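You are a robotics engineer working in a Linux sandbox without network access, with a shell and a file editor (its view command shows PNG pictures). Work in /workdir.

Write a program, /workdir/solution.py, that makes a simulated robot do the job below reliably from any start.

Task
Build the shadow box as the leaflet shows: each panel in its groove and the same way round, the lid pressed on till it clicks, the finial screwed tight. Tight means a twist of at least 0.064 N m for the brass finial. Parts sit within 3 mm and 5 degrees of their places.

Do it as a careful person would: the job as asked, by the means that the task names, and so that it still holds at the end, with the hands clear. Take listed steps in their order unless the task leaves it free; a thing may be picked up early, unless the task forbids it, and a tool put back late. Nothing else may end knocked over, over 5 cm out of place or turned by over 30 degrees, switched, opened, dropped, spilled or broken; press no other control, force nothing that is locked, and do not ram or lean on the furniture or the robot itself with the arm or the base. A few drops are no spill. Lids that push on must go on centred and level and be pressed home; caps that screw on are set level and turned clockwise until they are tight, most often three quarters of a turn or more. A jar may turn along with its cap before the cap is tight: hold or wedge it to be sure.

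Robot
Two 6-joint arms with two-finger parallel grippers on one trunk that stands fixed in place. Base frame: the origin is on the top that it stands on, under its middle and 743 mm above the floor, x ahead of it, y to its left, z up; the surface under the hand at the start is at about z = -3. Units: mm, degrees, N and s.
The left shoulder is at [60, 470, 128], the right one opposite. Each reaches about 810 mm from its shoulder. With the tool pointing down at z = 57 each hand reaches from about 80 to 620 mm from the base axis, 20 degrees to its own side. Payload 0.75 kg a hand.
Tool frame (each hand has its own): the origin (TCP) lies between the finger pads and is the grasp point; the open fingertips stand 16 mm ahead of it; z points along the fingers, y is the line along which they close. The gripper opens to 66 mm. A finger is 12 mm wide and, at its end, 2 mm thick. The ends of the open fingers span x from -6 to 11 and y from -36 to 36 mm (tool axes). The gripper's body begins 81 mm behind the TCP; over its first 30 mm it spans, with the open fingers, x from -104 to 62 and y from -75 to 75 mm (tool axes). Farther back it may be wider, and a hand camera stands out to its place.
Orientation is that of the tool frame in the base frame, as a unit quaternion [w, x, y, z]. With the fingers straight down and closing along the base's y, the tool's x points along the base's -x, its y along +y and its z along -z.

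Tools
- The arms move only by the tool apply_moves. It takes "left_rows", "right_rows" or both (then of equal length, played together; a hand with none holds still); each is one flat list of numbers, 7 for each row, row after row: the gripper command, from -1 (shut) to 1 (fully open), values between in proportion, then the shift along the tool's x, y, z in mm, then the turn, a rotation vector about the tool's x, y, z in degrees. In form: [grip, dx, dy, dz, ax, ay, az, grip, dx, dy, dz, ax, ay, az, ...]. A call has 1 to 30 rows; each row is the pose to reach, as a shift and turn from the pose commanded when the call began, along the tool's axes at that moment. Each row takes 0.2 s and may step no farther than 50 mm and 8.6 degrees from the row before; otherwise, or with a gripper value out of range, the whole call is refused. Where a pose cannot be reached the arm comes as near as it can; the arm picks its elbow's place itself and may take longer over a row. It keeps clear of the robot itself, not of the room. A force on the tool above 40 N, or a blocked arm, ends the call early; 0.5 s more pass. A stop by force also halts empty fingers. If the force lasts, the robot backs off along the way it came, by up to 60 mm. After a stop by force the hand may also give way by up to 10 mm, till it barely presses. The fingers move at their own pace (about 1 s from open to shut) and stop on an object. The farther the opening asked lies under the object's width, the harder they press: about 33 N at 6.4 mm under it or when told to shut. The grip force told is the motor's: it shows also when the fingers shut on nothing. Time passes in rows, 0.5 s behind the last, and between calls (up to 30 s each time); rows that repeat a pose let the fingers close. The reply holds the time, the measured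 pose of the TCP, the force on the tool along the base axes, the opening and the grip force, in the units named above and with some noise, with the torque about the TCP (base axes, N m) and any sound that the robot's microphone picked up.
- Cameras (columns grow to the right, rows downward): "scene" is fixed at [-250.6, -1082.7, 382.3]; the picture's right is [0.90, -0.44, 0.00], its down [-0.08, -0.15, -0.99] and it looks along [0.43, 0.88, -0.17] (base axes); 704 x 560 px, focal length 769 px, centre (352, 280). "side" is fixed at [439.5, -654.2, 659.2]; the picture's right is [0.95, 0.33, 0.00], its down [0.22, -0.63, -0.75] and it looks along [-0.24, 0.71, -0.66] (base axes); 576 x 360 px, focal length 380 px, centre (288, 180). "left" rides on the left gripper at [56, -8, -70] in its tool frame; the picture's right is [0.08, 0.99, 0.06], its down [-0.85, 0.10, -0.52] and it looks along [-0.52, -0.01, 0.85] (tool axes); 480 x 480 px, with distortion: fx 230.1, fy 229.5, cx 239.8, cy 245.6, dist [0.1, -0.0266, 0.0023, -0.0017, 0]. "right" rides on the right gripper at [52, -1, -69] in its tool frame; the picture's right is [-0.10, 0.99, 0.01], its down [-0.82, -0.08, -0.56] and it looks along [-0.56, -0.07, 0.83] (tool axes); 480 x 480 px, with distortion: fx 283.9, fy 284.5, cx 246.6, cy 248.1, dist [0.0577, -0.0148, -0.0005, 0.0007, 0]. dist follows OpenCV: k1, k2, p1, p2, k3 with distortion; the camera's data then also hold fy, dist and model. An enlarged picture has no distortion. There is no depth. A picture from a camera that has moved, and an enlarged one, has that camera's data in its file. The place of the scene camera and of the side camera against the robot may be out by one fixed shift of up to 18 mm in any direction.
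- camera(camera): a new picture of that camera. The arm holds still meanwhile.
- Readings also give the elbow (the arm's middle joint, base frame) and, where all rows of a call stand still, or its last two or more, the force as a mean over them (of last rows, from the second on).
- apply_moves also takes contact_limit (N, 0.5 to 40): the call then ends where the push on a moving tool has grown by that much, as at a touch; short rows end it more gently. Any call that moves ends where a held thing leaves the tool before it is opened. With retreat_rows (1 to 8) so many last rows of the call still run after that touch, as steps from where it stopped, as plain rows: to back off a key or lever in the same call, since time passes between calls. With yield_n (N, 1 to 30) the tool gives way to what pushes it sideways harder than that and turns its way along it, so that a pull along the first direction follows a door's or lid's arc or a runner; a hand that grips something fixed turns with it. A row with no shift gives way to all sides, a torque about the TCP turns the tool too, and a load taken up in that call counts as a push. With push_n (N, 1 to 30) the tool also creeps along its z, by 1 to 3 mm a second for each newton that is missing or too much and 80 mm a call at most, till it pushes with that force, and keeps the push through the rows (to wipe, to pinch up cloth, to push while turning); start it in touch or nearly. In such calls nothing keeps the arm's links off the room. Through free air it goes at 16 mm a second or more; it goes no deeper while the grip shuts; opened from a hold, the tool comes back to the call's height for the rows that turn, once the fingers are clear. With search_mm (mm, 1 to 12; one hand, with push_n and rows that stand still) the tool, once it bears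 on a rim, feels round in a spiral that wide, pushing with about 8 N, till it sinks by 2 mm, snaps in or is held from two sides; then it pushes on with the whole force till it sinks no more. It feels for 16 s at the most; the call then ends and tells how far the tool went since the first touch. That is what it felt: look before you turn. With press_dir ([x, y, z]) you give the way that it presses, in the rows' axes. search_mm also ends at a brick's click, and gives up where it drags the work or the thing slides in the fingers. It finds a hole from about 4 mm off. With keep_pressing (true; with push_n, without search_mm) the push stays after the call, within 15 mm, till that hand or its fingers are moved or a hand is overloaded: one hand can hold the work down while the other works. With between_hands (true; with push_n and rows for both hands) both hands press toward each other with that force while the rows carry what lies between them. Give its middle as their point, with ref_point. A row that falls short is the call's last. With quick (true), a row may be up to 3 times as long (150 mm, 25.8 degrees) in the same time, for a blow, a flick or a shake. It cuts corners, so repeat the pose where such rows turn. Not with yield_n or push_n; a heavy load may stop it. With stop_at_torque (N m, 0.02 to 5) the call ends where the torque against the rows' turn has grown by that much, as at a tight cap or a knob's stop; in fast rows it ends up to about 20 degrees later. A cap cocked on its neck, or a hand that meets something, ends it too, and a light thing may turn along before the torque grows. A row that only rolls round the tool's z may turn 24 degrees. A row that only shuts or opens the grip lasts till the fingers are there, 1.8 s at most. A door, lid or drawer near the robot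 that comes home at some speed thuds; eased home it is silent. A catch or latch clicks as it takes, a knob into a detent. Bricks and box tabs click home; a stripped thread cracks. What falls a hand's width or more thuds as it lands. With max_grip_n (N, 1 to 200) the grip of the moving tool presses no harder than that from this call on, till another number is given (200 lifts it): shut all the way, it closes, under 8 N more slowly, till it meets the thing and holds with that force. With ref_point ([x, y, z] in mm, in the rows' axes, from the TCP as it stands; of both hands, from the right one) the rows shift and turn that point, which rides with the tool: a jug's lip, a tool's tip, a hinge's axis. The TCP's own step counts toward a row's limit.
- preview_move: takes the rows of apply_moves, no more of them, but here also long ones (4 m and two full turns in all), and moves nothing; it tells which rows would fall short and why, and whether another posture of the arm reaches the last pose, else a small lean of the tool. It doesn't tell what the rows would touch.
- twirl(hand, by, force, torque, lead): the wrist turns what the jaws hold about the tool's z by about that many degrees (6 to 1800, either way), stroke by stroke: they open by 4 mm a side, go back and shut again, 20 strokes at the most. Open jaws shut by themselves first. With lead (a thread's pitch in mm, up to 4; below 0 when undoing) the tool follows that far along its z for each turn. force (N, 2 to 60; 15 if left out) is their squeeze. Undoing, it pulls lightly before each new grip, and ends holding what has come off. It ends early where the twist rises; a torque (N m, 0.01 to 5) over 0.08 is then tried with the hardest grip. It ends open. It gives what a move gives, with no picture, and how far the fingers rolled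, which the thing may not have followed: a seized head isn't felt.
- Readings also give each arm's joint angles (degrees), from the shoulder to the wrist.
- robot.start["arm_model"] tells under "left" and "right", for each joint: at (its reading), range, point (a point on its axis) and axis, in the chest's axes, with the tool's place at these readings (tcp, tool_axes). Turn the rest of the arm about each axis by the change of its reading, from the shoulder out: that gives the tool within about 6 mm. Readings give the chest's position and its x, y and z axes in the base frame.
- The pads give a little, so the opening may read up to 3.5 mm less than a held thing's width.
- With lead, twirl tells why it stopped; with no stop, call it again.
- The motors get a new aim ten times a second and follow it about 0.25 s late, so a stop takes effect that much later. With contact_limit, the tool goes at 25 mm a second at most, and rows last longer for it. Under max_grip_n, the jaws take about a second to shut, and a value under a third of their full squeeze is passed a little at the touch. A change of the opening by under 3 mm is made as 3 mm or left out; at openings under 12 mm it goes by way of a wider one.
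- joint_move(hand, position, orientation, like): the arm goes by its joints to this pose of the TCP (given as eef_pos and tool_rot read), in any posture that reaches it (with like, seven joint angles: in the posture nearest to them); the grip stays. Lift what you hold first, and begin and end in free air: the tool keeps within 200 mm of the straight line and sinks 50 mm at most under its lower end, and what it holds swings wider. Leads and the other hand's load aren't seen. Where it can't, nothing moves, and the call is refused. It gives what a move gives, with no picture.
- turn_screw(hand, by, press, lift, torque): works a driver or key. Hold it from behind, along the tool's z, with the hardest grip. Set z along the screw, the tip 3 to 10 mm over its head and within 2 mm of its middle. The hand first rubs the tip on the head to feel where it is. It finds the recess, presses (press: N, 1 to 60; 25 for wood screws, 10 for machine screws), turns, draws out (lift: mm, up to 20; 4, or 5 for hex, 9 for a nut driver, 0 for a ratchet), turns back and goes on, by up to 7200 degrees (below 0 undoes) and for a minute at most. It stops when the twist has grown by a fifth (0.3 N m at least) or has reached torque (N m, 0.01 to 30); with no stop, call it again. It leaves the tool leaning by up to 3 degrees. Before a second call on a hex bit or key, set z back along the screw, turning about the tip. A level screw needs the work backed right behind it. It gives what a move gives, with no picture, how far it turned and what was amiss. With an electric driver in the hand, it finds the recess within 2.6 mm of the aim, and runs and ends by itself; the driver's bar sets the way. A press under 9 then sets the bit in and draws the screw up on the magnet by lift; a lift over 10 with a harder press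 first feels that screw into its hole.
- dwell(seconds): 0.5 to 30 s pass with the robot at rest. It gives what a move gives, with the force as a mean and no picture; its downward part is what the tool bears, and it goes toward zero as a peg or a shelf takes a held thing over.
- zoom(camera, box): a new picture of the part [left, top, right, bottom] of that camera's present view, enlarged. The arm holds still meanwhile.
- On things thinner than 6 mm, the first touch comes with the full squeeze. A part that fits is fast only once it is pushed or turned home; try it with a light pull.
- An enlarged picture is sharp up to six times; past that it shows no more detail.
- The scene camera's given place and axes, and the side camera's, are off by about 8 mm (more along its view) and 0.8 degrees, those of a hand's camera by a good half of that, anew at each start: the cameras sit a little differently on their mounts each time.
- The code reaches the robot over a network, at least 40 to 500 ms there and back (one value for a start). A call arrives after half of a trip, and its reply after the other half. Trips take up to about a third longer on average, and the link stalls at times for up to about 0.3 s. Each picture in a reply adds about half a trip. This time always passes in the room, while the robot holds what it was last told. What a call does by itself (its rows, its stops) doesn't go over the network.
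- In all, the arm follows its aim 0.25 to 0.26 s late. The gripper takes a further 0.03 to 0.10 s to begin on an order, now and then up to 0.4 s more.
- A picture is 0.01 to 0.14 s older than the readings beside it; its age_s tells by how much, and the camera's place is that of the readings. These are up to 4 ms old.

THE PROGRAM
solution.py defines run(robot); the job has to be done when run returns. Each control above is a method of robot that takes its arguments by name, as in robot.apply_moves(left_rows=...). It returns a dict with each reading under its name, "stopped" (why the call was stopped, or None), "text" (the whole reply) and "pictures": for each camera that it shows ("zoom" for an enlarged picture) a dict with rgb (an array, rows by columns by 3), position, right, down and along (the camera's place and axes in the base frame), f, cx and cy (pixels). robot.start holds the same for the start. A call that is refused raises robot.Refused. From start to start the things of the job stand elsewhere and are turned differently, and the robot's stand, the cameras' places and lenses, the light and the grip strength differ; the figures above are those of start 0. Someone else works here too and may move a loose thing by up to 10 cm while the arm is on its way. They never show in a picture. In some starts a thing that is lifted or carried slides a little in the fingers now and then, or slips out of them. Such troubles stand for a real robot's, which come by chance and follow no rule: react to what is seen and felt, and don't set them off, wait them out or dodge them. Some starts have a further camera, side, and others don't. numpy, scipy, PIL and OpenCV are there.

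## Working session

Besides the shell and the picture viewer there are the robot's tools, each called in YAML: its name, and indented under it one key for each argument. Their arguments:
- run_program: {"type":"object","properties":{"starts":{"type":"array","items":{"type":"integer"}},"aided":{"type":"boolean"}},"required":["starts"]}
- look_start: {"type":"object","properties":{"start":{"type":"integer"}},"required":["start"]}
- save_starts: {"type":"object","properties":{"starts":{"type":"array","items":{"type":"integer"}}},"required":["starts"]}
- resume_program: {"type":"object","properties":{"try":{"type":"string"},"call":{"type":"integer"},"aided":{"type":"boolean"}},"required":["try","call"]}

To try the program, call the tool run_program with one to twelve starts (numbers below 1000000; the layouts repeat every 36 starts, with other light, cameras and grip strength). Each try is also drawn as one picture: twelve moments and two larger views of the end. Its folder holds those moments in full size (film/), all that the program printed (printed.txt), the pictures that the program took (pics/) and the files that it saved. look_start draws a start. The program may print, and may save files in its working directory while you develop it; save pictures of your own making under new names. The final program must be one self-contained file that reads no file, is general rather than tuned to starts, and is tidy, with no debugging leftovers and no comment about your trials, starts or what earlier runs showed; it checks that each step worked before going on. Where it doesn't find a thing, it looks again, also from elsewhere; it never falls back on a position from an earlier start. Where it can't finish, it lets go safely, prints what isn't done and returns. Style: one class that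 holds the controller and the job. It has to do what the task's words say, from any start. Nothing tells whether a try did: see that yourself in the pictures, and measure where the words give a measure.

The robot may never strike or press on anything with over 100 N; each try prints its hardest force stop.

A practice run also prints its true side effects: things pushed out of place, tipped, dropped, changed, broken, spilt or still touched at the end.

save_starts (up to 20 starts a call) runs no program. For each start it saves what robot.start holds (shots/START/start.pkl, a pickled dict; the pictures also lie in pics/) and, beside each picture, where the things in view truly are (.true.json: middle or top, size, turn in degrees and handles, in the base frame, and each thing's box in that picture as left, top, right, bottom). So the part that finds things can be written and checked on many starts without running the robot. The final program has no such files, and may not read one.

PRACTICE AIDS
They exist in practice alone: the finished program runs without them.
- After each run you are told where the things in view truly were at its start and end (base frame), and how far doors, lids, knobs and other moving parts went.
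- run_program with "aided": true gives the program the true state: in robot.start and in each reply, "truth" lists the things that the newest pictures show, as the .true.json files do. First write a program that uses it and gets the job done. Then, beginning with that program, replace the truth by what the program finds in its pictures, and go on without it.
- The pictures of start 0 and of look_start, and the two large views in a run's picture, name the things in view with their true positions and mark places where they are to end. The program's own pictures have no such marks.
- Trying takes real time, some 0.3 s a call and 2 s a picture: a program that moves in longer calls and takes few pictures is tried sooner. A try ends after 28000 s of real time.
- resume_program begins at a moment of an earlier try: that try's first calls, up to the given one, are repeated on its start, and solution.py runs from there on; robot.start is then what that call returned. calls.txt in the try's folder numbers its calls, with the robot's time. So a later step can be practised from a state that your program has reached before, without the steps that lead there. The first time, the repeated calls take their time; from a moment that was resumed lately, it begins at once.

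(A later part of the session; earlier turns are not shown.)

```bash
cd /workdir && cat src/e_motion.py
```

```text
    # ------------------------------------------------------------------------------------ keeping clear

    def room(self, points, ignore=(), arm=None):
        """How far points are from the fixtures, the things and, if one arm is named, the other."""
        bodies = [(part, np.eye(4)) for part in FIXTURES + self.unexplored]
        gaps = distances(points, bodies + [(t.hull, self.placing(t)) for t in self.known([*ignore, arm and self.held(arm)])])
        if arm:
            opposite = self.other(arm)
            for middle, radius in zip(*arm_balls(self.posture(opposite).frames, opposite.opening)):
                gaps = np.minimum(gaps, norm(points - middle, axis=-1) - radius - 10)
        return gaps

    @staticmethod
    def holder(thing):
        return thing.spot and thing.spot.holder

    def held(self, arm):
        return next((thing for thing in self.things if self.holder(thing) is arm), None)

    def clearance(self, arm, q, ignore=(), tips=True):
        """The least gap round an arm and what it holds, for each row of joint angles."""
        frames = links(arm.shoulder, np.atleast_2d(q))
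        points, radii = arm_balls(frames, arm.opening, tips)
        own = norm(points[:, :6, None] - points[:, None, 8:], axis=-1) - radii[:6, None] - radii[8:] + 25
        thing = self.held(arm)
        if thing:
            points = np.concatenate([points, apply(frames[5] @ self.placing(thing, thing.spot.pose), thing.skin)], 1)
            radii = np.pad(radii, (0, len(thing.skin)))
        gaps = np.minimum(self.room(points, ignore, arm), points[..., 2] - self.table) - radii
        return np.minimum(gaps.min(1), own.min((1, 2)))

    def ease(self, arm, tools, ignore=(), tips=True):
        """The clearance at each of a stack of tool poses; far below zero where the joints can't do it."""
        q = solve_joints(arm.shoulder, tools)
        gaps, fine = np.full(q.shape[:-1], -1e3), within_limits(q)
        if fine.any():
            gaps[fine] = np.concatenate([self.clearance(arm, part, ignore, tips)
                                         for part in np.array_split(q[fine], fine.sum() // 300 + 1)])
        return gaps

    def route(self, arm, goal):
        """Joint angles to pass on a clear way to goal. Ways grow from both ends, mostly upward, till two meet."""
        start = self.posture(arm).q
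        need = min(22, *self.clearance(arm, [start, goal])) - 4

        def clear(a, b):
            return self.clearance(arm, np.linspace(a, b, int(norm((b - a) / [2, 2, 2, 3, 3, 6])) + 2)).min() >= need

        if clear(start, goal):
            return [goal]
        trees = [[start]], [[goal]]
        for count, stride in enumerate(np.linspace(0.15, 2, 500)):
            ways, opposite = trees[count % 2], trees[1 - count % 2]
            way = ways[self.random.integers(len(ways)) * (self.random.random() < stride / 2)]
            via = way[-1] + min(stride * self.random.uniform(0.3, 1), 1) * (RAISED - way[-1]) * [0, 1, 1, 1, 1, 0]
            via = np.clip(via + stride * self.random.normal(size=6) * [10, 6, 6, 10, 10, 10], JOINT_LOW, JOINT_HIGH)
            if clear(way[-1], via):
                ways.append(way + [via])
                for rest in opposite[:1] + opposite[1:][-2:]:
                    if clear(via, rest[-1]):
                        return (rest + [via] + way[::-1] if count % 2 else way + [via] + rest[::-1])[1:]
        raise RuntimeError(f'the {arm.name} arm has no clear way')

    # ------------------------------------------------------------------------------------ moving

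    def call(self, control, arm, **arguments):
        """Runs a control that moves an arm, and raises if it was stopped or fell short."""
        self.readings, self.at_rest = control(**arguments), False
        lines = self.readings['text'].splitlines()
        self.clicks += sum(line.startswith('heard') and ('snap' in line or 'click' in line) for line in lines)
        trouble = self.readings['stopped'] or next((line for line in lines if 'out of reach' in line), None)
        if trouble:
            self.take_over(arm)
            raise RuntimeError(trouble)

    def send(self, arm, poses, **options):
        for first in range(0, len(poses), 20):
            batch = poses[first:first + 20]
            steps = inv(arm.command) @ batch
            rows = np.c_[np.full(len(steps), arm.opening / 33 - 1), steps[:, :3, 3],
                         Rotation.from_matrix(steps[:, :3, :3]).as_rotvec(degrees=True)]
            self.call(self.robot.apply_moves, arm, **{arm.name + '_rows': rows.ravel().tolist()}, **options)
            arm.command = batch[-1]

    def order(self, arm, q):
        """The joint command that brings an arm to true joint angles, given its sag and friction."""
        torques = weight_torques(links(arm.shoulder, q))
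        return q - self.joint_errors(arm, torques) + SAG * torques + FRICTION * arm.way

    def take_over(self, arm):
        """Goes on from wherever a control that moves by itself has left the arm."""
        arm.aim, arm.trim, arm.adrift = self.posture(arm).q, np.eye(4), True
        arm.command = links(arm.shoulder, self.order(arm, arm.aim))[5]

    def anchor(self, arm):
        """Makes the robot's commanded pose the one that is kept here. For free air."""
        quaternion = np.roll(Rotation.from_matrix(arm.command[:3, :3]).as_quat(), 1)
        self.call(self.robot.joint_move, arm, hand=arm.name, position=arm.command[:3, 3].tolist(),
                  orientation=quaternion.tolist(), like=self.readings[arm.name + '_joint angles'])
        arm.adrift = False

    def grip(self, arm, opening):
        """Opens or shuts the fingers, and gives the opening that they reach."""
        if opening != arm.opening:
            arm.opening = opening
            self.send(arm, np.array([arm.command] * 3))
        return self.readings[arm.name + '_opening']

    def follow(self, arm, path, pace=40.0, **options):
        """Passes through true joint angles, at pace mm a row."""
        poses = [arm.command]
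        for q in path:
            arm.way, arm.aim = np.clip(arm.way + (q - arm.aim) / 0.2, -1, 1), q
            begin, order = solve_joints(arm.shoulder, poses[-1]), self.order(arm, q)
            for count in itertools.count(2):
                leg = links(arm.shoulder, np.linspace(begin, order, count))[5]
                steps = inv(leg[:-1]) @ leg[1:]
                if norm(steps[:, :3, 3], axis=1).max() < pace and Rotation.from_matrix(
                        steps[:, :3, :3]).magnitude().max() < np.radians(min(8, pace / 3)):
                    break
            poses += list(leg[1:])
        self.send(arm, np.array(poses[1:] + poses[-1:]), **options)

    def joints_for(self, arm, tools):
        q = solve_joints(arm.shoulder, tools)
        if not within_limits(q, 5).all():
            raise RuntimeError(f'out of reach for the {arm.name} arm')
        return q

    def travel(self, arm, tool):
        """Takes the tool to a pose in free air, round whatever is in the way."""
        if arm.adrift:
            self.anchor(arm)
        arm.trim, arm.at_work = np.eye(4), False
        self.follow(arm, self.route(arm, self.joints_for(arm, tool)), 28 if self.held(arm) else 42)

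    def park(self, arm):
        home = shift(240, 290 * arm.side, 330) @ DOWN
        if norm(twist(home, self.posture(arm).tool) * np.repeat([1, 200], 3)) > 30:
            self.travel(arm, home)

    def aimed(self, arm):
        """The pose that the tool was last sent to."""
        return links(arm.shoulder, arm.aim)[5] @ inv(arm.trim)

    def slide(self, arm, *tools, pace=10.0, **options):
        """Takes the tool through poses in straight lines."""
        path, arm.at_work = [self.aimed(arm)], True
        for tool in tools:
            begin, step = path[-1], twist(tool, path[-1])
            path += [nudge(begin, share * step) for share in np.linspace(0, 1, int(norm(step[:3]) / 12) + 2)[1:]]
        self.follow(arm, self.joints_for(arm, np.array(path[1:]) @ arm.trim), pace, **options)

    @staticmethod
    def trim(arm, step, ahead):
        """Corrects the coming moves by step (shift along and turn about the tool's axes) at a point ahead of the TCP.

        The sideways part is left to the wrist, since the larger joints stick in small moves.
        """
        step = np.clip(step, -6, 6)
        x, y = np.degrees(step[:2] / (HAND + ahead))
        arm.trim = arm.trim @ shift(z=step[2] - HAND) @ ry(x) @ rx(-y) @ rz(step[3]) @ shift(z=HAND)

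    def miss(self, arm, tool, ahead):
        """The shift along and the turn about the tool's axes that a point ahead of the TCP lacks."""
        error = shift(z=-ahead) @ inv(self.posture(arm).tool) @ tool @ shift(z=ahead)
        return np.r_[error[:3, 3], heading(error)]

    def approach(self, arm, tools, ahead=0.0):
        """Halts at each of some poses to correct the aim."""
        for count, tool in enumerate(tools):
            self.slide(arm, tool, pace=6)
            self.trim(arm, self.miss(arm, tool, ahead) * (0.4 if count else 0.8), ahead)

    def hover(self, arm, tool, ahead, within):
        """Comes down to a pose again and again, correcting the aim, till the miss is within some bounds."""
        for count in range(8):
            self.slide(arm, tool @ shift(z=-12), tool, pace=4)
            miss = self.miss(arm, tool, ahead)
            if (np.abs(miss) < np.multiply(within, 1 + count / 8)).all():
                break
            self.trim(arm, miss * (0.5 if count else 0.8), ahead)

    def bear_down(self, arm, force):
        """Has the joints push the tool straight down on what it touches, with about that force (N)."""
        before = self.posture(arm)
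        per_newton = 1e-3 * SAG * swing(*joint_axes(before.frames), before.tool[:3, 3])[2]
        for _ in range(8):
            lack = force - self.readings[arm.name + '_wrist_force'][2]
            if lack < 1 or self.posture(arm).tool[2, 3] < before.tool[2, 3] - 7:
                break
            self.follow(arm, [arm.aim + min(lack + 1, 8) * per_newton], 3)

    def relax(self, arm):
        """Takes the load off all joints but the tool's roll."""
        arm.aim, arm.way[:5], arm.trim = np.r_[self.posture(arm).q[:5], arm.aim[5]], 0, np.eye(4)
        self.follow(arm, [arm.aim], 4)

    def roll(self, arm, degrees, pace=18, **options):
        """Turns the tool about its axis, and gives the twist that then reads against a clockwise turn."""
        self.follow(arm, [arm.aim + np.r_[0, 0, 0, 0, 0, degrees]], pace, **options)
        return self.readings[arm.name + '_wrist_torque'][2]

    # ------------------------------------------------------------------------------------ looking

    def snap(self, arm, target=None, radius=0.0):
        """A view from a hand's camera: all of it, or enlarged round a target."""
        if not self.at_rest:
            self.readings, self.at_rest = self.robot.dwell(seconds=0.5), True
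        lens = self.robot.start['pictures'][arm.name]
        width = len(lens['rgb'])
        middle, half = np.full(2, width / 2), width / 2
        if target is not None:
            local = apply(inv(self.posture(arm).camera), target)
            slopes = local[:2] / max(local[2], 1)
            half = np.clip(lens['f'] * radius / norm(local) * (1 + slopes @ slopes), 40, half)
            slopes *= 1 + lens.get('dist', [0])[0] * slopes @ slopes
            middle = np.clip(slopes * lens['f'] + (lens['cx'], lens['cy']), half, width - half)
        reply = self.robot.zoom(camera=arm.name, box=np.r_[middle - half, middle + half].astype(int).tolist())
        view = self.make_view(arm, reply['pictures']['zoom'])
        return view if arm.tone is None else self.balance(view)

    def look(self, arm, target, toward, distance, radius=1e3, past=(), fresh=False):
        """Takes a hand's camera to about a distance from a target, in about a direction, and gives its view.

        The things in past may lie in the line of sight. With fresh, postures unlike earlier ones are preferred.
        """
        count, uniform = 5000, self.random.uniform
        toward = unit(np.asarray(toward, float))
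        lines = unit(toward + self.random.normal(size=(count, 3)) * uniform(0, 0.7, (count, 1)))
        far, aside = uniform(0.85, 1.35, count), uniform(-14, 14, count)
        tools = (shift(*target) @ rz(np.degrees(np.arctan2(lines[:, 1], lines[:, 0]))) @ ry(angle(lines, UP))
                 @ shift(z=far * distance) @ DOWN @ rz(uniform(0, 360, count)) @ rx(-21) @ ry(aside) @ inv(arm.mount))
        q = solve_joints(arm.shoulder, tools)
        cost = angle(lines, toward) + 40 * np.abs(far - 1) + 0.2 * np.abs(aside)
        if fresh:
            earlier = np.array([s.read[arm.name] for s in self.sightings if s.arm is arm] + [self.posture(arm).q])
            cost -= 0.5 * norm((q[:, None] - earlier) * [1, 1, 1, 1, 1, 0.6], axis=2).min(1)
        else:
            cost += 0.03 * norm(q - self.posture(arm).q, axis=1) + 12 * (tools @ arm.mount)[:, 2, 1]
        order = np.argsort(cost)
        order = order[within_limits(q[order])]
        for batch in np.array_split(order, len(order) // 150 + 1) if len(order) else ():
            sight = target + lines[batch, None] * np.linspace(40, distance * 0.8, 7)[:, None]
            hidden = np.maximum(20 - self.room(sight, past, arm).min(1), 0)
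            fine = self.clearance(arm, q[batch]) > 25
            if fine.any():
                self.travel(arm, tools[batch[fine][(cost[batch] + hidden)[fine].argmin()]])
                return self.snap(arm, target, radius)
        raise RuntimeError(f'the {arm.name} arm has nowhere to look from')

    def look_at(self, arm, thing, toward, slack=0.0, **options):
        return self.look(arm, self.middle(thing), toward, 150 + 1.2 * thing.radius, thing.radius + 20 + slack,
                         self.things, **options)

    def nearest_arm(self, point):
        """The arm on that side of the table, unless it holds something."""
        arm = self.arms[int(point[1] < 0)]
        return self.other(arm) if self.held(arm) else arm
```

```bash
cd /workdir && cat src/f_job.py
```

```text
    # ------------------------------------------------------------------------------------ finding things

    def calibrate(self):
        """Surveys the table, finds the case and the leaflet, and calibrates both arms on the case."""
        self.forget()
        for arm in self.arms:
            x, y = self.posture(arm).tool[:2, 3] * 0.85 + arm.shoulder[:2] * 0.15
            self.slide(arm, shift(x, y, 305) @ DOWN, shift(240, 290 * arm.side, 330) @ DOWN, pace=40)
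            self.grip(arm, NARROW)
        self.survey = []
        for arm in self.arms:
            views = []
            for y, yaw, pitch in (260, 90, 18), (230, 90, 0), (140, 90, -15), (200, 25, -24):
                self.travel(arm, shift(230, y * arm.side, 330) @ rz(-yaw * arm.side) @ ry(pitch) @ DOWN)
                views.append(self.snap(arm))
            if arm.tone is None:
                arm.tone = commonest_colour(np.vstack([v.features[:180:4, ::4].reshape(-1, 3) for v in views[:3]]))
                views = [self.balance(view) for view in views]
            self.survey += views
            self.park(arm)
        self.find(self.case, self.survey)
        self.find(self.leaflet, self.survey)
        self.unexplored = self.unexplored[:1]
        for arm in self.arms:
            seen = 0
            for slack, x, y in (50, 0, 0.3), (25, 0.6, 0.6), (10, -0.6, 0.6), (0, 0, 1.4), (0, 0, 0), (0, -0.3, 0.8):
                seen += self.see(self.look_at(arm, self.case, (x, y * arm.side, 1), slack, fresh=True), self.case)
            self.park(arm)
            if seen < 4:
                raise RuntimeError('the case was not seen well enough')

    def find_parts(self):
        for thing in self.lid, *self.boards:
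            self.find(thing, self.survey)
        self.find_panels(self.panels)
        self.unexplored = []
        self.find(self.finial, self.survey)

    def find(self, thing, views=()):
        """Finds a thing in some views, or else by looking round the table from more and more places."""
        lying = np.concatenate([rz(np.arange(0, 360, 30)) @ ry(tilt) for tilt in (90, 60)] + [[np.eye(4)]])
        attitudes, xs, ys = {
            'case': (rz(np.arange(0, 360, 15)), (80, 480), (-220, 220)),
            'leaflet': (rz(np.arange(-114, -65, 8)), (260, 620), (-280, 280)),
            'left board': (rz(np.arange(0, 180, 10)), (0, 550), (80, 500)),
            'right board': (rz(np.arange(0, 180, 10)), (0, 550), (-500, -80)),
            'lid': (shift(z=12) @ rz(np.arange(0, 180, 12)), (-60, 550), (-520, 520)),
            'finial': (np.concatenate([shift(z=z) @ lying for z in (8, 23)]), (-100, 560), (-560, 580)),
        }.get(thing.name, (None, (-60, 600), (-540, 560)))

        def allowed(x, y):
            return xs[0] < x < xs[1] and ys[0] < y < ys[1]

        def close_views(point, count, tilt, distance, radius):
            nearest = self.nearest_arm(point)
            self.park(self.other(nearest))
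            return [self.look(nearest, point, toward, distance, radius, self.boards)
                    for toward in (rz(np.arange(count) * 360 / count + 50 * self.attempt) @ ry(tilt))[:, :3, 2]]

        def located_in(pictures):
            return self.locate(thing, pictures, self.candidates(thing, pictures, attitudes, allowed))

        def found_in(pictures):
            if thing.name in PANELS:
                return any(self.locate_panel(thing, close_views(pose[:3, 3], 3, 32, 270, 125))
                           for pose in self.tumbled(thing, pictures)[:2] if allowed(*pose[:2, 3]))
            if thing is self.finial:
                return any(located_in(close_views(glint, 2, 22, 200, 45))
                           for glint in [point for point in self.glints(pictures) if allowed(*point[:2])][:2])
            return located_in(pictures)

        self.lose(thing)
        if views and found_in(views):
            return
        places = np.c_[tuple(grid(*[np.linspace(a + 110, b - 110, 2 + (b - a) // 400) for a, b in (xs, ys)], [0]))]
        places = sorted(places, key=lambda place: norm(place - (thing.last + [(np.mean(xs), np.mean(ys), 0)])[0]))
        for place in thing.last + places:
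            arm = self.nearest_arm(place)
            self.park(self.other(arm))
            self.grip(arm, NARROW)
            above, sideways = np.r_[min(1 - place[0] / 300, 0), 0, 1], np.r_[0.3 * unit(self.random.normal(size=2)), 0]
            if found_in([self.look(arm, place, above + sign * sideways, 370, past=self.things) for sign in (1, -1)]):
                return
        raise RuntimeError(f'the {thing.name} is not to be found')

    def glints(self, views):
        """Places near the table where small patches of brass show, the clearest first."""
        found = []
        for view in views:
            view.pose = self.posture(view.arm, view.read).camera
            brass = likeness(view.features, BRASS)
            patch = cv2.GaussianBlur(brass, (0, 0), 3) - 1.5 * cv2.GaussianBlur(brass, (0, 0), 14)
            pixels = np.argwhere((patch == ndimage.maximum_filter(patch, 25)) & (patch > 0.12))[:, ::-1]
            eye, lines = view.pose[:3, 3], sight_lines(view, pixels)
            points = eye + lines * (self.table + 15 - eye[2]) / np.minimum(lines[:, 2:], -1e-3)
            printed = cast(view, pixels, [(self.leaflet.rough, self.placing(self.leaflet))])[1] >= 0
            found += zip(patch[tuple(pixels[~printed].T[::-1])], points[~printed])
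        places = []
        for _, point in sorted(found, key=lambda entry: -entry[0]):
            if all(norm(point - place) > 40 for place in places):
                places.append(point)
        return places

    def find_panels(self, panels):
        """Looks at each board from both sides, places the panels in its slots, and seeks those that are in none."""
        views = []
        for arm, board in zip(self.arms, self.boards):
            self.park(self.other(arm))
            views.append([self.look(arm, self.on(board, z=45)[:3, 3], (self.where(board) @ rx(tilt))[:3, 2], 330, 160,
                                    self.things) for tilt in both(22)])
            self.find(board, views[-1])
        self.sort_panels(views, panels)
        for panel in panels:
            panel.taken = Record(pose=self.where(panel), opening=24, rise=125)
            panel.fell = not all([self.see(view, panel) for view in views[panel.slot[0] is self.boards[1]]])
            if panel.fell:
                panel.last, panel.spot = panel.last + [self.middle(panel)], None
        for panel in panels:
            if panel.fell:
                self.find(panel)

    # ------------------------------------------------------------------------------------ handling

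    def reach_for(self, arm, thing, grasp, opening):
        """Puts the open fingers round a thing, after a last look at it. grasp is the tool's pose in the thing's frame."""
        self.travel(arm, self.where(thing) @ grasp @ shift(z=-80))
        self.grip(arm, max(opening, 50))
        holder = self.holder(thing)
        self.suppose(thing, self.where(thing), *((3, 2) if holder else ((2.5, 2.5, 1), (0.7, 0.7, 2))), holder)
        if not self.see(self.snap(arm, self.middle(thing), thing.radius + 25), thing):
            raise RuntimeError(f'the {thing.name} is no longer where it was')
        self.grip(arm, opening)
        self.approach(arm, self.where(thing) @ grasp @ shift(z=[-30, -18, -8, 0]), 10)

    def seize(self, arm, thing, grasp, width):
        """Shuts the fingers on a thing where it is width thick, which centres it between them."""
        if not max(width * self.scale - 3.6, EMPTY) < self.grip(arm, 0) < width * self.scale + 2:
            raise RuntimeError(f'the {thing.name} is not between the fingers')
        tool = self.posture(arm).tool
        pose = tool @ nudge(inv(grasp), twist(inv(tool) @ self.where(thing), inv(grasp)) * [1, 0, 1, 0, 1, 0])
        self.suppose(thing, pose, (2, 0.5, 2), (0.4, 2, 0.4), arm)

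    def pick(self, arm, thing, grasp, width, opening, rise):
        self.park(self.other(arm))
        self.reach_for(arm, thing, grasp, opening)
        thing.taken = Record(pose=self.where(thing), opening=opening, rise=rise)
        self.seize(arm, thing, grasp, width)
        self.lift(arm, rise)

    def set_down(self, arm, place):
        thing = self.held(arm)
        self.travel(arm, self.tool_for(thing, shift(z=thing.taken.rise) @ place))
        self.approach(arm, self.tool_for(thing, shift(z=[22, 14]) @ place))
        self.slide(arm, self.tool_for(thing, shift(z=-0.5) @ place), pace=4)
        self.let_go(arm, thing.taken.opening)

    def lift(self, arm, height):
        self.slide(arm, shift(z=height) @ self.aimed(arm))

    def tool_for(self, thing, pose):
        """Where the tool has to be for the thing that it holds to have a pose."""
        return pose @ inv(thing.spot.pose)

    def let_go(self, arm, opening, back=55):
        """Opens the fingers and draws the hand back along them."""
        thing = self.held(arm)
        if thing:
            self.suppose(thing, self.where(thing), 5, 4)
        self.grip(arm, opening)
        self.slide(arm, self.aimed(arm) @ shift(z=-back), pace=15)

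    # ------------------------------------------------------------------------------------ the case

    def place_case(self):
        """Stands the case where both hands reach over it and each camera can face the panels."""
        case = self.case
        x, y, skew, flip = grid(np.arange(150, 301, 10), np.arange(-60, 61, 10), (0, -15, 15, -30, 30), (0, 180))
        places = np.concatenate([[self.where(case)], shift(x, y, self.table) @ rz(skew + flip)])
        gaps = self.room(apply(self.placing(case, places), case.skin), [case]).min(1)
        elbow = np.min([solve_joints(self.nearest_arm(self.middle(panel)).shoulder,
                                     places @ shift(0, groove * self.scale, 242 * self.scale) @ DOWN)[:, 2]
                        for panel, groove in zip(self.panels, GROOVES)], 0)
        cost = (np.abs((heading(places) + 90) % 180 - 90) ** 2 / 100 + norm(places[:, :2, 3] - (205, 0), axis=1) / 10
                + np.maximum(45 - gaps, 0) / 3 + 100 * (gaps < 12) + np.maximum(45 - elbow, 0) ** 2 / 15)
        if cost[0] < cost.min() + 6:
            return
        best = np.argsort(cost)[:60]
        along, tilt, flip = grid((0, -18, 18), (0, -15, 15, -28, 28), (0, 180))
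        grasps = shift(along, 33.5 * self.scale, CASE_TOP * self.scale - 6) @ ry(tilt) @ rz(flip) @ DOWN @ shift(-4)
        plans = []
        for arm in self.arms:
            self.park(arm)
        for arm in self.arms:
            tools = places[np.r_[0, best], None] @ grasps
            fine = np.all([self.ease(arm, poses, [case]) > 10
                           for poses in (tools, tools @ shift(z=-80), shift(z=70) @ tools)], 0)
            roll = solve_joints(arm.shoulder, tools)[..., 5]
            total = (cost[best, None] + np.abs(along) / 4 + np.abs(tilt) / 8 + np.abs(roll[1:] - roll[0]) / 60
                     + 1e3 * ~(fine[0] & fine[1:]))
            place, grasp = np.unravel_index(total.argmin(), total.shape)
            plans.append((total.min(), arm, places[best[place]], grasps[grasp]))
        total, arm, place, grasp = min(plans, key=lambda plan: plan[0])
        if total > 1e3:
            raise RuntimeError('no hand can bring the case near')
        self.pick(arm, case, grasp, 4, 26, 30)
        self.set_down(arm, place)
        if not self.see(self.look_at(arm, case, (0, 0.4 * arm.side, 1), 20), case):
            raise RuntimeError('the case is not where it was put')

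    # ------------------------------------------------------------------------------------ the panels

    def watch(self, watcher, height, yaw, rise=28, distance=290, radius=150):
        """A view of the case, round a point at some height, from the watcher's side of it."""
        across = self.where(self.case)[:3, 1]
        across = rz(yaw)[:3, :3] @ across * np.sign(across[1]) * watcher.side
        self.grip(watcher, NARROW)
        return self.look(watcher, self.on(self.case, z=height)[:3, 3], across + UP * np.tan(np.radians(rise)), distance,
                         radius, [self.case] + [thing for thing in self.things if thing.seat or self.holder(thing)])

    def renew(self, *things):
        """Allows for things having been nudged or having slid in the fingers, the more so after a failure."""
        for thing in things:
            holder = self.holder(thing)
            mm, degrees = np.array([(2, 0.3, 2), (0.2, 2, 0.2)] if holder else (2, 1)) * min(1 + self.attempt, 3)
            self.suppose(thing, self.where(thing), mm, degrees, holder)

    def measure(self, view, *things):
        for thing in things:
            if not self.see(view, thing):
                raise RuntimeError(f'the {thing.name} is not where it should be')

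    def fit_panel(self, panel, groove):
        seat = 0, groove, CASE_FLOOR + PANEL_HEIGHT
        if not self.holder(panel) and norm(twist(self.on(self.case, *seat), self.where(panel))[:3] / (4, 4, 9)) < 1:
            panel.seat = seat
        if not panel.seat:
            self.insert_panel(panel, groove)
        self.check_panel(panel)

    def insert_panel(self, panel, groove):
        case = self.case
        if not self.holder(panel):
            self.take_panel(panel)
        for _ in range(4):
            if panel.fell or self.attempt > 1:
                self.examine(panel)
            if self.fit_to_insert(self.holder(panel), inv(panel.spot.pose)):
                break
            self.hand_over(panel)
        arm = self.holder(panel)
        watcher = self.other(arm)

        def entry(height, inset=1.8, tilt=5.0):
            """The tool's pose with the panel's lower right corner so high over the case and so far from its wall."""
            corner = self.on(case, CASE_INNER - inset, groove, CASE_TOP + height) @ ry(tilt)
            return self.tool_for(panel, corner @ shift(-PANEL_HALF * self.scale, 0, PANEL_HEIGHT * self.scale))

        def corners():
            """The panel's lower corners, from the groove's mouth."""
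            return apply(inv(self.on(case, 0, groove, CASE_TOP)) @ self.placing(panel), lower_corners)

        lower_corners = box(both(PANEL_HALF), [0], [-PANEL_HEIGHT])
        self.travel(arm, entry(17))
        self.renew(case, panel)
        view = self.watch(watcher, 155, -25)
        self.dbg('facing', self.fit(view, panel, rz(180)).support, self.fit(view, panel).support)
        if len(panel.solids) > 1 and self.fit(view, panel, rz(180)).support > self.fit(view, panel).support:
            self.suppose(panel, self.where(panel) @ rz(180), (2, 0.5, 2), (0.4, 2, 0.4), arm)
            self.measure(view, panel, case)
            self.park(watcher)
            self.travel(arm, entry(17))
        else:
            self.measure(view, panel, case)
        self.measure(self.watch(watcher, 155, 25), panel, case)

        # The low corner goes in first and is led against the wall, which leaves all the play to the other one.
        self.hover(arm, entry(5), 105, (0.6, 1, 2, 0.3))
        self.slide(arm, entry(-4), pace=3)
        self.dbg('in', corners())
        trim = arm.trim
        gap = CASE_INNER * self.scale - corners()[1, 0]
        self.trim(arm, np.r_[(0.9 + 0.6 * gap) * self.where(case)[:3, 0] @ entry(0)[:3, :3], 0], 105)
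        self.slide(arm, entry(-5), entry(-19), pace=2)
        self.dbg('down', corners())
        self.renew(case, panel)
        self.measure(self.snap(watcher, self.on(case, z=120)[:3, 3], 135), panel, case)
        self.dbg('seen', corners())
        if corners()[:, 2].max() > -2 or np.abs(corners()[:, 1]).max() > 4:
            raise RuntimeError(f'the {panel.name} did not enter its groove')
        panel.seat = 0, groove, CASE_FLOOR + PANEL_HEIGHT
        arm.trim = trim
        self.approach(arm, [entry(-22, 1, 2.5)] + [entry(-depth, 0.75, 0) for depth in (30, 50, 70)], 60)
        self.dbg('deep', corners())
        self.slide(arm, entry(-82 if groove == GROOVES[0] else -87, 0.75, 0), pace=5)
        self.dbg('end', corners())
        self.let_go(arm, NARROW)

    def check_panel(self, panel):
        """Looks whether a panel has slid home. If that doesn't show, the fingertips push it down and feel for it."""
        case = self.case
        arm = self.closest_hand(case)
        self.suppose(panel, self.on(case, *panel.seat), (1, 1, 3), 0.5)
        self.renew(case)
        view = self.watch(self.other(arm), 90, 0, 50)
        self.measure(view, case)
        seat = self.on(case, *panel.seat)
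        home = self.see(view, panel) and norm(twist(seat, self.where(panel))[:3]) < 2.5
        self.dbg('seat', twist(self.where(panel), seat)[:3])
        if not home:
            self.grip(arm, 0)
            tools = seat @ rz([90, -90]) @ DOWN @ shift(-4, 0, -15)
            tool = tools[np.abs(solve_joints(arm.shoulder, tools)[:, 5]).argmin()]
            self.park(self.other(arm))
            self.travel(arm, shift(z=100) @ tool)
            self.approach(arm, shift(z=[60, 30, 15, 0]) @ tool, 15)
            self.bear_down(arm, 7)
            proud = self.miss(arm, tool, 15)[2]
            self.dbg('felt', proud)
            self.relax(arm)
            self.lift(arm, 55)
            if abs(proud) > 3.5:
                raise RuntimeError(f'the {panel.name} is not down in its groove')
        panel.spot, panel.rough = None, [panel.hull]

    def closest_hand(self, thing):
        return min(self.arms, key=lambda arm: norm(self.posture(arm).tool[:2, 3] - self.middle(thing)[:2]))
```

```bash
cd /workdir && cat src/g_fallen.py src/i_run.py
```

```text
    # ------------------------------------------------------------------------------------ finding a fallen panel

    def new_paint(self, view, panel):
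        """Where a view shows a panel's paint, and neither the table nor a known thing accounts for it."""
        paint = panel.solids[0].paint
        pixels = np.argwhere(np.ones(view.features.shape[:2]))[:, ::-1]
        known = cast(view, pixels, self.screens(view, panel))[1].reshape(len(view.features), -1)
        striking = 1 - np.exp(-0.5 * norm(view.features / [0.2, 0.07, 0.05], axis=2) ** 2)
        striking *= np.clip(view.features[..., 0] / 0.3, paint != FROST, 1)
        unlike = np.where(known < 0, striking, ~np.isin(known, (BLACK, PAPER, WHITE, FROST, paint)))
        return (likeness(view.features, paint) * unlike).astype(np.float32)

    def tumbled(self, panel, views):
        """Poses in any attitude that put a panel's rim on its paint in all views, the likeliest first.

        They are those of the middle of what shows: of the pane, that is only the band along its top.
        """
        probes = panel_rim(5)[:10 if panel is self.pane else None] * self.scale
        probes -= probes.mean(0)
        weights, seeds = [], []
        for view in views:
            view.pose = self.posture(view.arm, view.read).camera
            view = shrink(view, 2)
            weights.append((view, self.new_paint(view, panel)))
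            odds = weights[-1][1].astype(float).ravel() + 0.01
            rows, columns = np.divmod(self.random.choice(len(odds), 10000, p=odds / odds.sum()), len(view.features))
            lines = sight_lines(view, np.c_[columns, rows])
            drop = self.table + 150 * self.random.random((len(lines), 1)) ** 1.5 - view.pose[2, 3]
            seeds.append(view.pose[:3, 3] + lines * drop / np.minimum(lines[:, 2:], -0.3))

        def scatter(poses, mm, radians):
            steps = shift(*self.random.normal(0, mm, (3, len(poses))))
            steps[:, :3, :3] = Rotation.from_rotvec(self.random.normal(0, radians, (len(poses), 3))).as_matrix()
            return poses @ steps

        def score(poses):
            points = apply(poses, probes)
            sunk = np.maximum(self.table - 3 - points[..., 2].min(1), 0)
            return np.tanh([10 * pick_out(view, ridges, points) for view, ridges in maps]).mean((0, 2)) - sunk / 100

        swarm = scatter(shift(*np.vstack(seeds).T), 0, 9)
        swarm = swarm @ shift(*self.random.choice(probes, len(swarm)).T)
        for blur, keep in (14, 1000), (9, 400), (5, 200), (3, 100):
            maps = [(view, np.subtract(*[cv2.GaussianBlur(weight, (0, 0), mm * view.f / view.pose[2, 3])
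                                         for mm in (blur, 2.5 * blur)])) for view, weight in weights]
            swarm = swarm[np.argsort(-score(swarm))[:keep]]
            for mm in np.linspace(0.7, 0.2, 5) * blur:
                brood = np.concatenate([swarm, scatter(np.tile(swarm, (20, 1, 1)), mm, mm / 55)])
                swarm = brood[score(brood).reshape(-1, keep).argmax(0) * keep + np.arange(keep)]
        distinct = []
        for pose in swarm[np.argsort(-score(swarm))]:
            if all(norm(apply(pose, probes)[:, None] - apply(old, probes), axis=2).min(1).max() > 12 for old in distinct):
                distinct.append(pose)
        return distinct

    def locate_panel(self, panel, views):
        """Seeks a panel in some views, in any attitude. Tells whether it was found."""
        turns, height = (rx(np.arange(0, 180, 30)), 5) if panel is self.pane else (FLIPS, PANEL_HEIGHT / 2)
        poses = np.concatenate([pose @ turns @ shift(z=height * self.scale) for pose in self.tumbled(panel, views)[:4]])
        found = self.locate(panel, views, [
            (pose, max(views, key=lambda view: abs(unit(view.pose[:3, 3] - pose[:3, 3]) @ pose[:3, 1]))) for pose in poses])
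        if found and panel is self.pane:
            self.rest_pane(views)
        return found

    def rest_pane(self, views):
        """Swings the pane about its band till it hangs or rests on something, to the side that looks tinted."""
        pane = self.pane
        band = self.on(pane, z=-5.5)
        turns = np.degrees(np.arctan2(band[2, 1], -band[2, 2])) + np.arange(360)
        poses = band @ rx(turns) @ inv(band) @ self.where(pane)
        x, z = grid(np.linspace(-64, 64, 9), np.linspace(-30, -100, 25))
        points = apply(self.placing(pane, poses), np.c_[x, 0 * x, z])
        touching = 3 + np.flatnonzero((self.gaps(points[3:-2], pane) < -0.015 * z).any(1))
        rests = np.array([180, min([180, *touching]), max([180, *touching])])
        inner, outer = np.array([[pick_out(view, view.features, apply(self.placing(pane, poses[rests]), panel_rim(inset)[10:]))
                                  for view in views] for inset in (3, -3)])
        tint = np.tanh((outer - inner) @ [10, 10, 0]).mean((0, 2))
        merit = tint + 0.3 * np.cos(np.radians(2 * turns[rests])) - (points[rests, :, 2].min(1) < self.table - 3)
        self.dbg('rests', rests, tint * 10, (turns[rests] + 90) % 180 - 90, merit * 10)
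        self.suppose(pane, poses[rests[merit.argmax()]], 2, 2)

    # ------------------------------------------------------------------------------------ taking a panel

    def gaps(self, points, panel):
        """How far points are from the table and all but one panel. The inside of the case counts as free."""
        return np.min([distances(points, itertools.product(self.case.solids, [self.placing(self.case)])),
                       self.room(points, [panel, self.case]), points[..., 2] - self.table], 0)

    def holds(self, along, tilt, slant=0, depth=10, opening=24):
        """Ways to hold a panel by each of its edges, with the tool's first and last pose in the panel's frame.

        The tool tilts in the panel's plane and slants out of it. At a moderate slant one finger scoops the edge up,
        round the far edge as a hinge; at a right angle the fingers pinch a bar of the frame.
        """
        along, tilt, slant = [np.union1d(values, np.negative(values)) for values in (along, tilt, slant)]
        edge, along, tilt, slant, depth, opening, flip = grid(range(4), along, tilt, slant, depth, opening, (0, 180))
        across, out = self.scale * np.array([(70, 50), (50, 70)])[edge % 2].T
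        pinch = np.abs(slant) == 90
        scoop = slant * ~pinch
        rim = shift(z=-50 * self.scale) @ ry(90 * edge) @ shift(along * across, 0, out - 5 * pinch)
        tool = shift(z=np.where(pinch, 2, -depth)) @ ry(tilt) @ rz(flip) @ DOWN @ shift(*-FINGERTIP)
        return Record(first=rim @ rx(slant) @ shift(y=np.sign(scoop) * (3 - opening / 2)) @ tool,
                      last=rim @ rx(slant - scoop) @ shift(z=-3.5 * pinch) @ tool, hinge=rim @ shift(z=-2 * out),
                      opening=opening, pinch=pinch, scoop=scoop,
                      cost=np.abs(scoop) / 2 + np.abs(tilt) * (0.2 + pinch) + 8 * np.abs(along) + 15 * pinch
                      + 2 * (10 - depth) + (24 - opening) / 3)

    def fit_to_insert(self, arm, grasps):
        """Whether holding a panel so lets an arm put it into the case."""
        x, _, z = np.moveaxis((grasps @ shift(*FINGERTIP))[..., :3, 3], -1, 0)
        over = self.on(self.case, z=CASE_TOP + PANEL_HEIGHT + 20) @ grasps
        return ((np.abs(x) < 27) & (np.abs(z + 9.5) < 4.5) & (lean(grasps @ DOWN) < 18)
                & within_limits(solve_joints(arm.shoulder, over), 5))

    def hold_costs(self, arm, panel, poses, holds):
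        """How awkward each hold is at each of a stack of poses of a panel."""
        tools = poses[:, None] @ holds.first
        body = np.min([self.ease(arm, t, [panel], False) for t in (tools, tools @ shift(z=-80), shift(z=125) @ tools)], 0)
        feasible = (body > 0) & ((holds.scoop == 0) | (holds.scoop * poses[:, None, 2, 1] < -5))
        itself = list(itertools.product(panel.solids if len(panel.solids) > 2 else [panel.hull], [self.placing(panel, np.eye(4))]))
        tips = np.zeros(body.shape)
        for opening in set(holds.opening):
            chosen, pinching = feasible & (holds.opening == opening), holds.pinch & (holds.opening == opening)
            fingers = wire(finger_shape(opening), 6)
            swept = np.vstack([fingers, fingers - 12 * UP, wire(finger_shape(opening / 3)[:2], 6)])
            tips[chosen] = self.gaps(apply(tools[chosen], swept), panel).min(1)
            feasible[:, pinching] &= distances(apply(holds.last[pinching], fingers), itself).min(1) > 2
        return (holds.cost + 2 * np.maximum(15 - body, 0) + 6 * np.maximum(4 - tips, 0) ** 2 + 1e3 * ~feasible
                + np.abs(solve_joints(arm.shoulder, tools)[..., [3, 5]]).sum(-1) / 60 + 20 * ~self.fit_to_insert(arm, holds.last))

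    def take_panel(self, panel):
        """Lifts a panel by the best hold that the things round it allow."""
        holds = self.holds((0, 0.3, 0.6, 0.85), (0, 12, 30, 55), (0, 22, 45, 90), (6, 10), (10, 24))
        for _ in range(3):
            for arm in self.arms:
                self.park(arm)
            costs = np.vstack([self.hold_costs(arm, panel, self.where(panel)[None], holds) for arm in self.arms])
            costs += self.random.uniform(0, 6 * self.attempt, costs.shape)
            if costs.min() < AWKWARD:
                break
            self.drag(panel)
        else:
            raise RuntimeError(f'there is no hold on the {panel.name}')
        number, best = np.unravel_index(costs.argmin(), costs.shape)
        arm, hold = self.arms[number], Record(**{key: values[best] for key, values in vars(holds).items()})
        self.dbg('hold', arm.name, costs.min(), apply(hold.last, FINGERTIP), lean(hold.last @ DOWN), 'pinch' * int(hold.pinch), hold.scoop, hold.opening)
        self.reach_for(arm, panel, hold.first, hold.opening)
        if hold.scoop:
            arc = self.where(panel) @ hold.hinge @ rx(np.linspace(0, 0.85 * hold.scoop, 5)) @ inv(hold.hinge) @ hold.last
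            self.slide(arm, *shift(*(arc[1:, :3, 3] - arc[0, :3, 3]).T) @ self.aimed(arm), pace=5)
            self.suppose(panel, self.posture(arm).tool @ inv(hold.last), 5, 5)
        elif hold.pinch:
            self.slide(arm, self.where(panel) @ hold.last @ shift(z=3), pace=2)
        self.seize(arm, panel, hold.last, 10 if hold.pinch else 3)
        self.lift(arm, 125 - abs(hold.scoop))

    def drag(self, panel):
        """Slides a lying panel by two fingertips on its face, to where an edge stands out far enough for a hold."""
        middle = self.middle(panel)
        distance, way = grid(np.arange(15, 121, 15), np.arange(0, 360, 20))
        steps = rz(way) @ shift(distance) @ rz(-way)
        poses, holds = steps @ self.where(panel), self.holds((0, 0.6), 0, 45, 16)
        rims = apply(self.placing(panel, poses), panel_rim(0)) + 3 * UP
        blocked = np.maximum.accumulate((self.gaps(rims, panel).min(1) < 0).reshape(-1, 18)).ravel()
        borne = self.gaps(apply(steps, middle + box(both(15), both(15), [-8])), panel).max(1) < 0
        cost = np.min([self.hold_costs(arm, panel, poses, holds) for arm in self.arms], (0, 2))
        cost += distance / 5 + 1e3 * (blocked | ~borne)
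        arm = self.nearest_arm(middle)
        tools = shift(*middle) @ rz(np.arange(0, 360, 20)) @ DOWN @ shift(*-FINGERTIP - 1.5 * UP)
        step = steps[cost.argmin()]
        free = np.min([self.ease(arm, t, [panel], False) for t in (tools, step @ tools, shift(z=60) @ tools)], 0)
        self.dbg('drag', cost.min(), step[:3, 3], free.max())
        if cost.min() > AWKWARD or free.max() < 0:
            raise RuntimeError(f'there is no hold on the {panel.name}')
        tool = tools[free.argmax()]
        self.travel(arm, shift(z=60) @ tool)
        self.grip(arm, 40)
        self.approach(arm, shift(z=[30, 15, 5, 0]) @ tool, 15)
        self.bear_down(arm, 7)
        self.slide(arm, step @ self.aimed(arm), pace=5)
        self.relax(arm)
        self.lift(arm, 60)
        self.find(panel)

    def examine(self, panel):
        """Has the other hand look at both faces of a held panel, to tell how it lies in the fingers."""
        arm = self.holder(panel)
        watcher, middle = self.other(arm), shift(z=-self.scale * PANEL_HEIGHT / 2)
        self.park(watcher)
        self.grip(watcher, NARROW)
        self.travel(arm, shift(230, 130 * arm.side, 310) @ rz(-90 * arm.side) @ DOWN)
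        views = [self.look_at(watcher, panel, (x, watcher.side, 0.6), 30) for x in both(1)]
        sway = 5 if self.readings[arm.name + '_opening'] > 5 else 0.4

        def support(pose):
            self.suppose(panel, pose, (8, 1 + sway, 8), (sway, 5 + 2 * self.attempt, sway), arm)
            return sum(self.fit(view, panel).support for view in views)

        self.dbg('examine', np.array([support(p) for p in (self.where(panel) @ middle @ FLIPS @ inv(middle))[::-1]]))
        support(max(self.where(panel) @ middle @ FLIPS @ inv(middle), key=support))
        if not any([self.see(view, panel) for view in views]):
            raise RuntimeError(f'the {panel.name} does not show in the fingers')
        self.park(watcher)
        self.park(arm)

    def hand_over(self, panel):
        """Passes a panel to the other hand: by its top edge if that is free, or else by one that leaves it free."""
        giver = self.holder(panel)
        taker, holds, uniform = self.other(giver), self.holds((0, 0.3), (0, 12)), self.random.uniform
        x, y, z, yaw, slope, roll = uniform((170, -60, 230, 0, 0, 0), (320, 60, 330, 360, 80, 360), (600, 6)).T
        tools = shift(x, y, z) @ rz(yaw) @ ry(slope) @ rz(roll) @ DOWN
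        tools = tools[self.ease(giver, tools) > 25]
        takes = (tools @ panel.spot.pose)[:, None] @ holds.last
        (ours, radii), (theirs, _) = [arm_balls(links(arm.shoulder, solve_joints(arm.shoulder, poses)), 24)
                                      for arm, poses in ((giver, tools), (taker, takes))]
        apart = np.min([(norm(theirs - ours[:, None, [i]], axis=-1) - radii).min(-1) - radius for i, radius in enumerate(radii)], 0)
        free = np.min([apart] + [self.ease(taker, takes @ shift(z=-back), [panel]) for back in (0, 80)], 0)
        joints = [solve_joints(arm.shoulder, poses) for arm, poses in ((giver, tools[:, None]), (taker, takes))]
        cost = (holds.cost + 10 * np.maximum(12 - free, 0) - np.minimum(free, 30) / 5
                + ~self.fit_to_insert(taker, holds.last) * (100 + holds.last[:, 2, 3] / 4)
                + sum(np.abs(q[..., [3, 5]]).sum(-1) for q in joints) / 40)
        pose, best = np.unravel_index(cost.argmin(), cost.shape)
        self.dbg('hand over', cost.min(), free[pose, best], apply(holds.last[best], FINGERTIP), joints[0][pose], joints[1][pose, best])
        if free[pose, best] < 0:
            raise RuntimeError(f'the {panel.name} cannot be handed over')
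        self.travel(giver, tools[pose])
        self.reach_for(taker, panel, holds.last[best], 24)
        opening = self.readings[giver.name + '_opening']
        self.seize(taker, panel, holds.last[best], 3)
        self.let_go(giver, opening + NARROW, 70)
        self.park(giver)

    # ------------------------------------------------------------------------------------ all of it

    def clear_hands(self, keep=()):
        """Takes both hands out of the work and parks them. What they hold goes back, but for the things to keep."""
        for arm in self.arms:
            thing, opening = self.held(arm), self.readings[arm.name + '_opening']
            if arm.at_work:
                self.relax(arm)
            if arm.opening == 0 and (not thing or thing.seat or opening < EMPTY):
                self.let_go(arm, min(opening + NARROW, 66), 0)
            for _ in range(6):
                if arm.at_work and self.clearance(arm, self.posture(arm).q)[0] < 15:
                    self.slide(arm, shift(z=25) @ self.aimed(arm) if self.held(arm) else self.aimed(arm) @ shift(z=-25))
        for arm in sorted(self.arms, key=lambda a: bool(self.held(a))):
            thing = self.held(arm)
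            if thing and not any(thing is other for other in keep):
                self.set_down(arm, thing.taken.pose)
            self.park(arm)

    def recover(self, thing):
        """After a failure, clears the hands and finds the case and the thing at hand again."""
        self.clear_hands([*self.panels, self.lid])
        if not thing:
            return
        for part in self.things:
            if part.seat:
                part.spot = None
        if self.case.spot:
            self.renew(self.case)
        arm = self.nearest_arm(self.random.normal(size=2))
        if not (self.case.spot and self.see(self.look_at(arm, self.case, (0, 0.8 * arm.side, 1), 20), self.case)):
            self.find(self.case)
        if thing is self.case or thing.seat or self.holder(thing):
            pass
        elif thing.name in PANELS:
            self.find_panels([panel for panel in self.panels if not panel.seat])
        else:
            self.find(thing)
        for arm in self.arms:
            self.park(arm)

    def achieve(self, task, step, thing):
        """Runs a step till it works, a few times at most. Tells whether it did."""
        for self.attempt in range(6):
            try:
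                if self.attempt:
                    self.recover(thing)
                step()
                return True
            except (RuntimeError, np.linalg.LinAlgError, self.robot.Refused) as trouble:
                print(f'{task}: {trouble}')
        return False

    def run(self):
        steps = [('find the case', self.calibrate, None), ('find the parts', self.find_parts, None),
                 ('bring the case within reach', self.place_case, self.case),
                 *[(f'fit the {panel.name}', partial(self.fit_panel, panel, groove), panel)
                   for panel, groove in zip(self.panels, GROOVES)],
                 ('press the lid on', self.fit_lid, self.lid), ('check the lid', self.check_lid, self.lid),
                 ('set the finial on', self.fit_finial, self.finial),
                 ('screw the finial tight', self.screw_finial, self.finial),
                 ('check the finial', self.check_finial, self.finial)]
        while steps and self.achieve(*steps[0]):
            steps.pop(0)
        self.achieve('clear the hands', self.clear_hands, None)
        print('Not done: ' + ', '.join(step[0] for step in steps) if steps else 'The shadow box is built.')


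def run(robot):
    ShadowBoxBuilder(robot).run()
```

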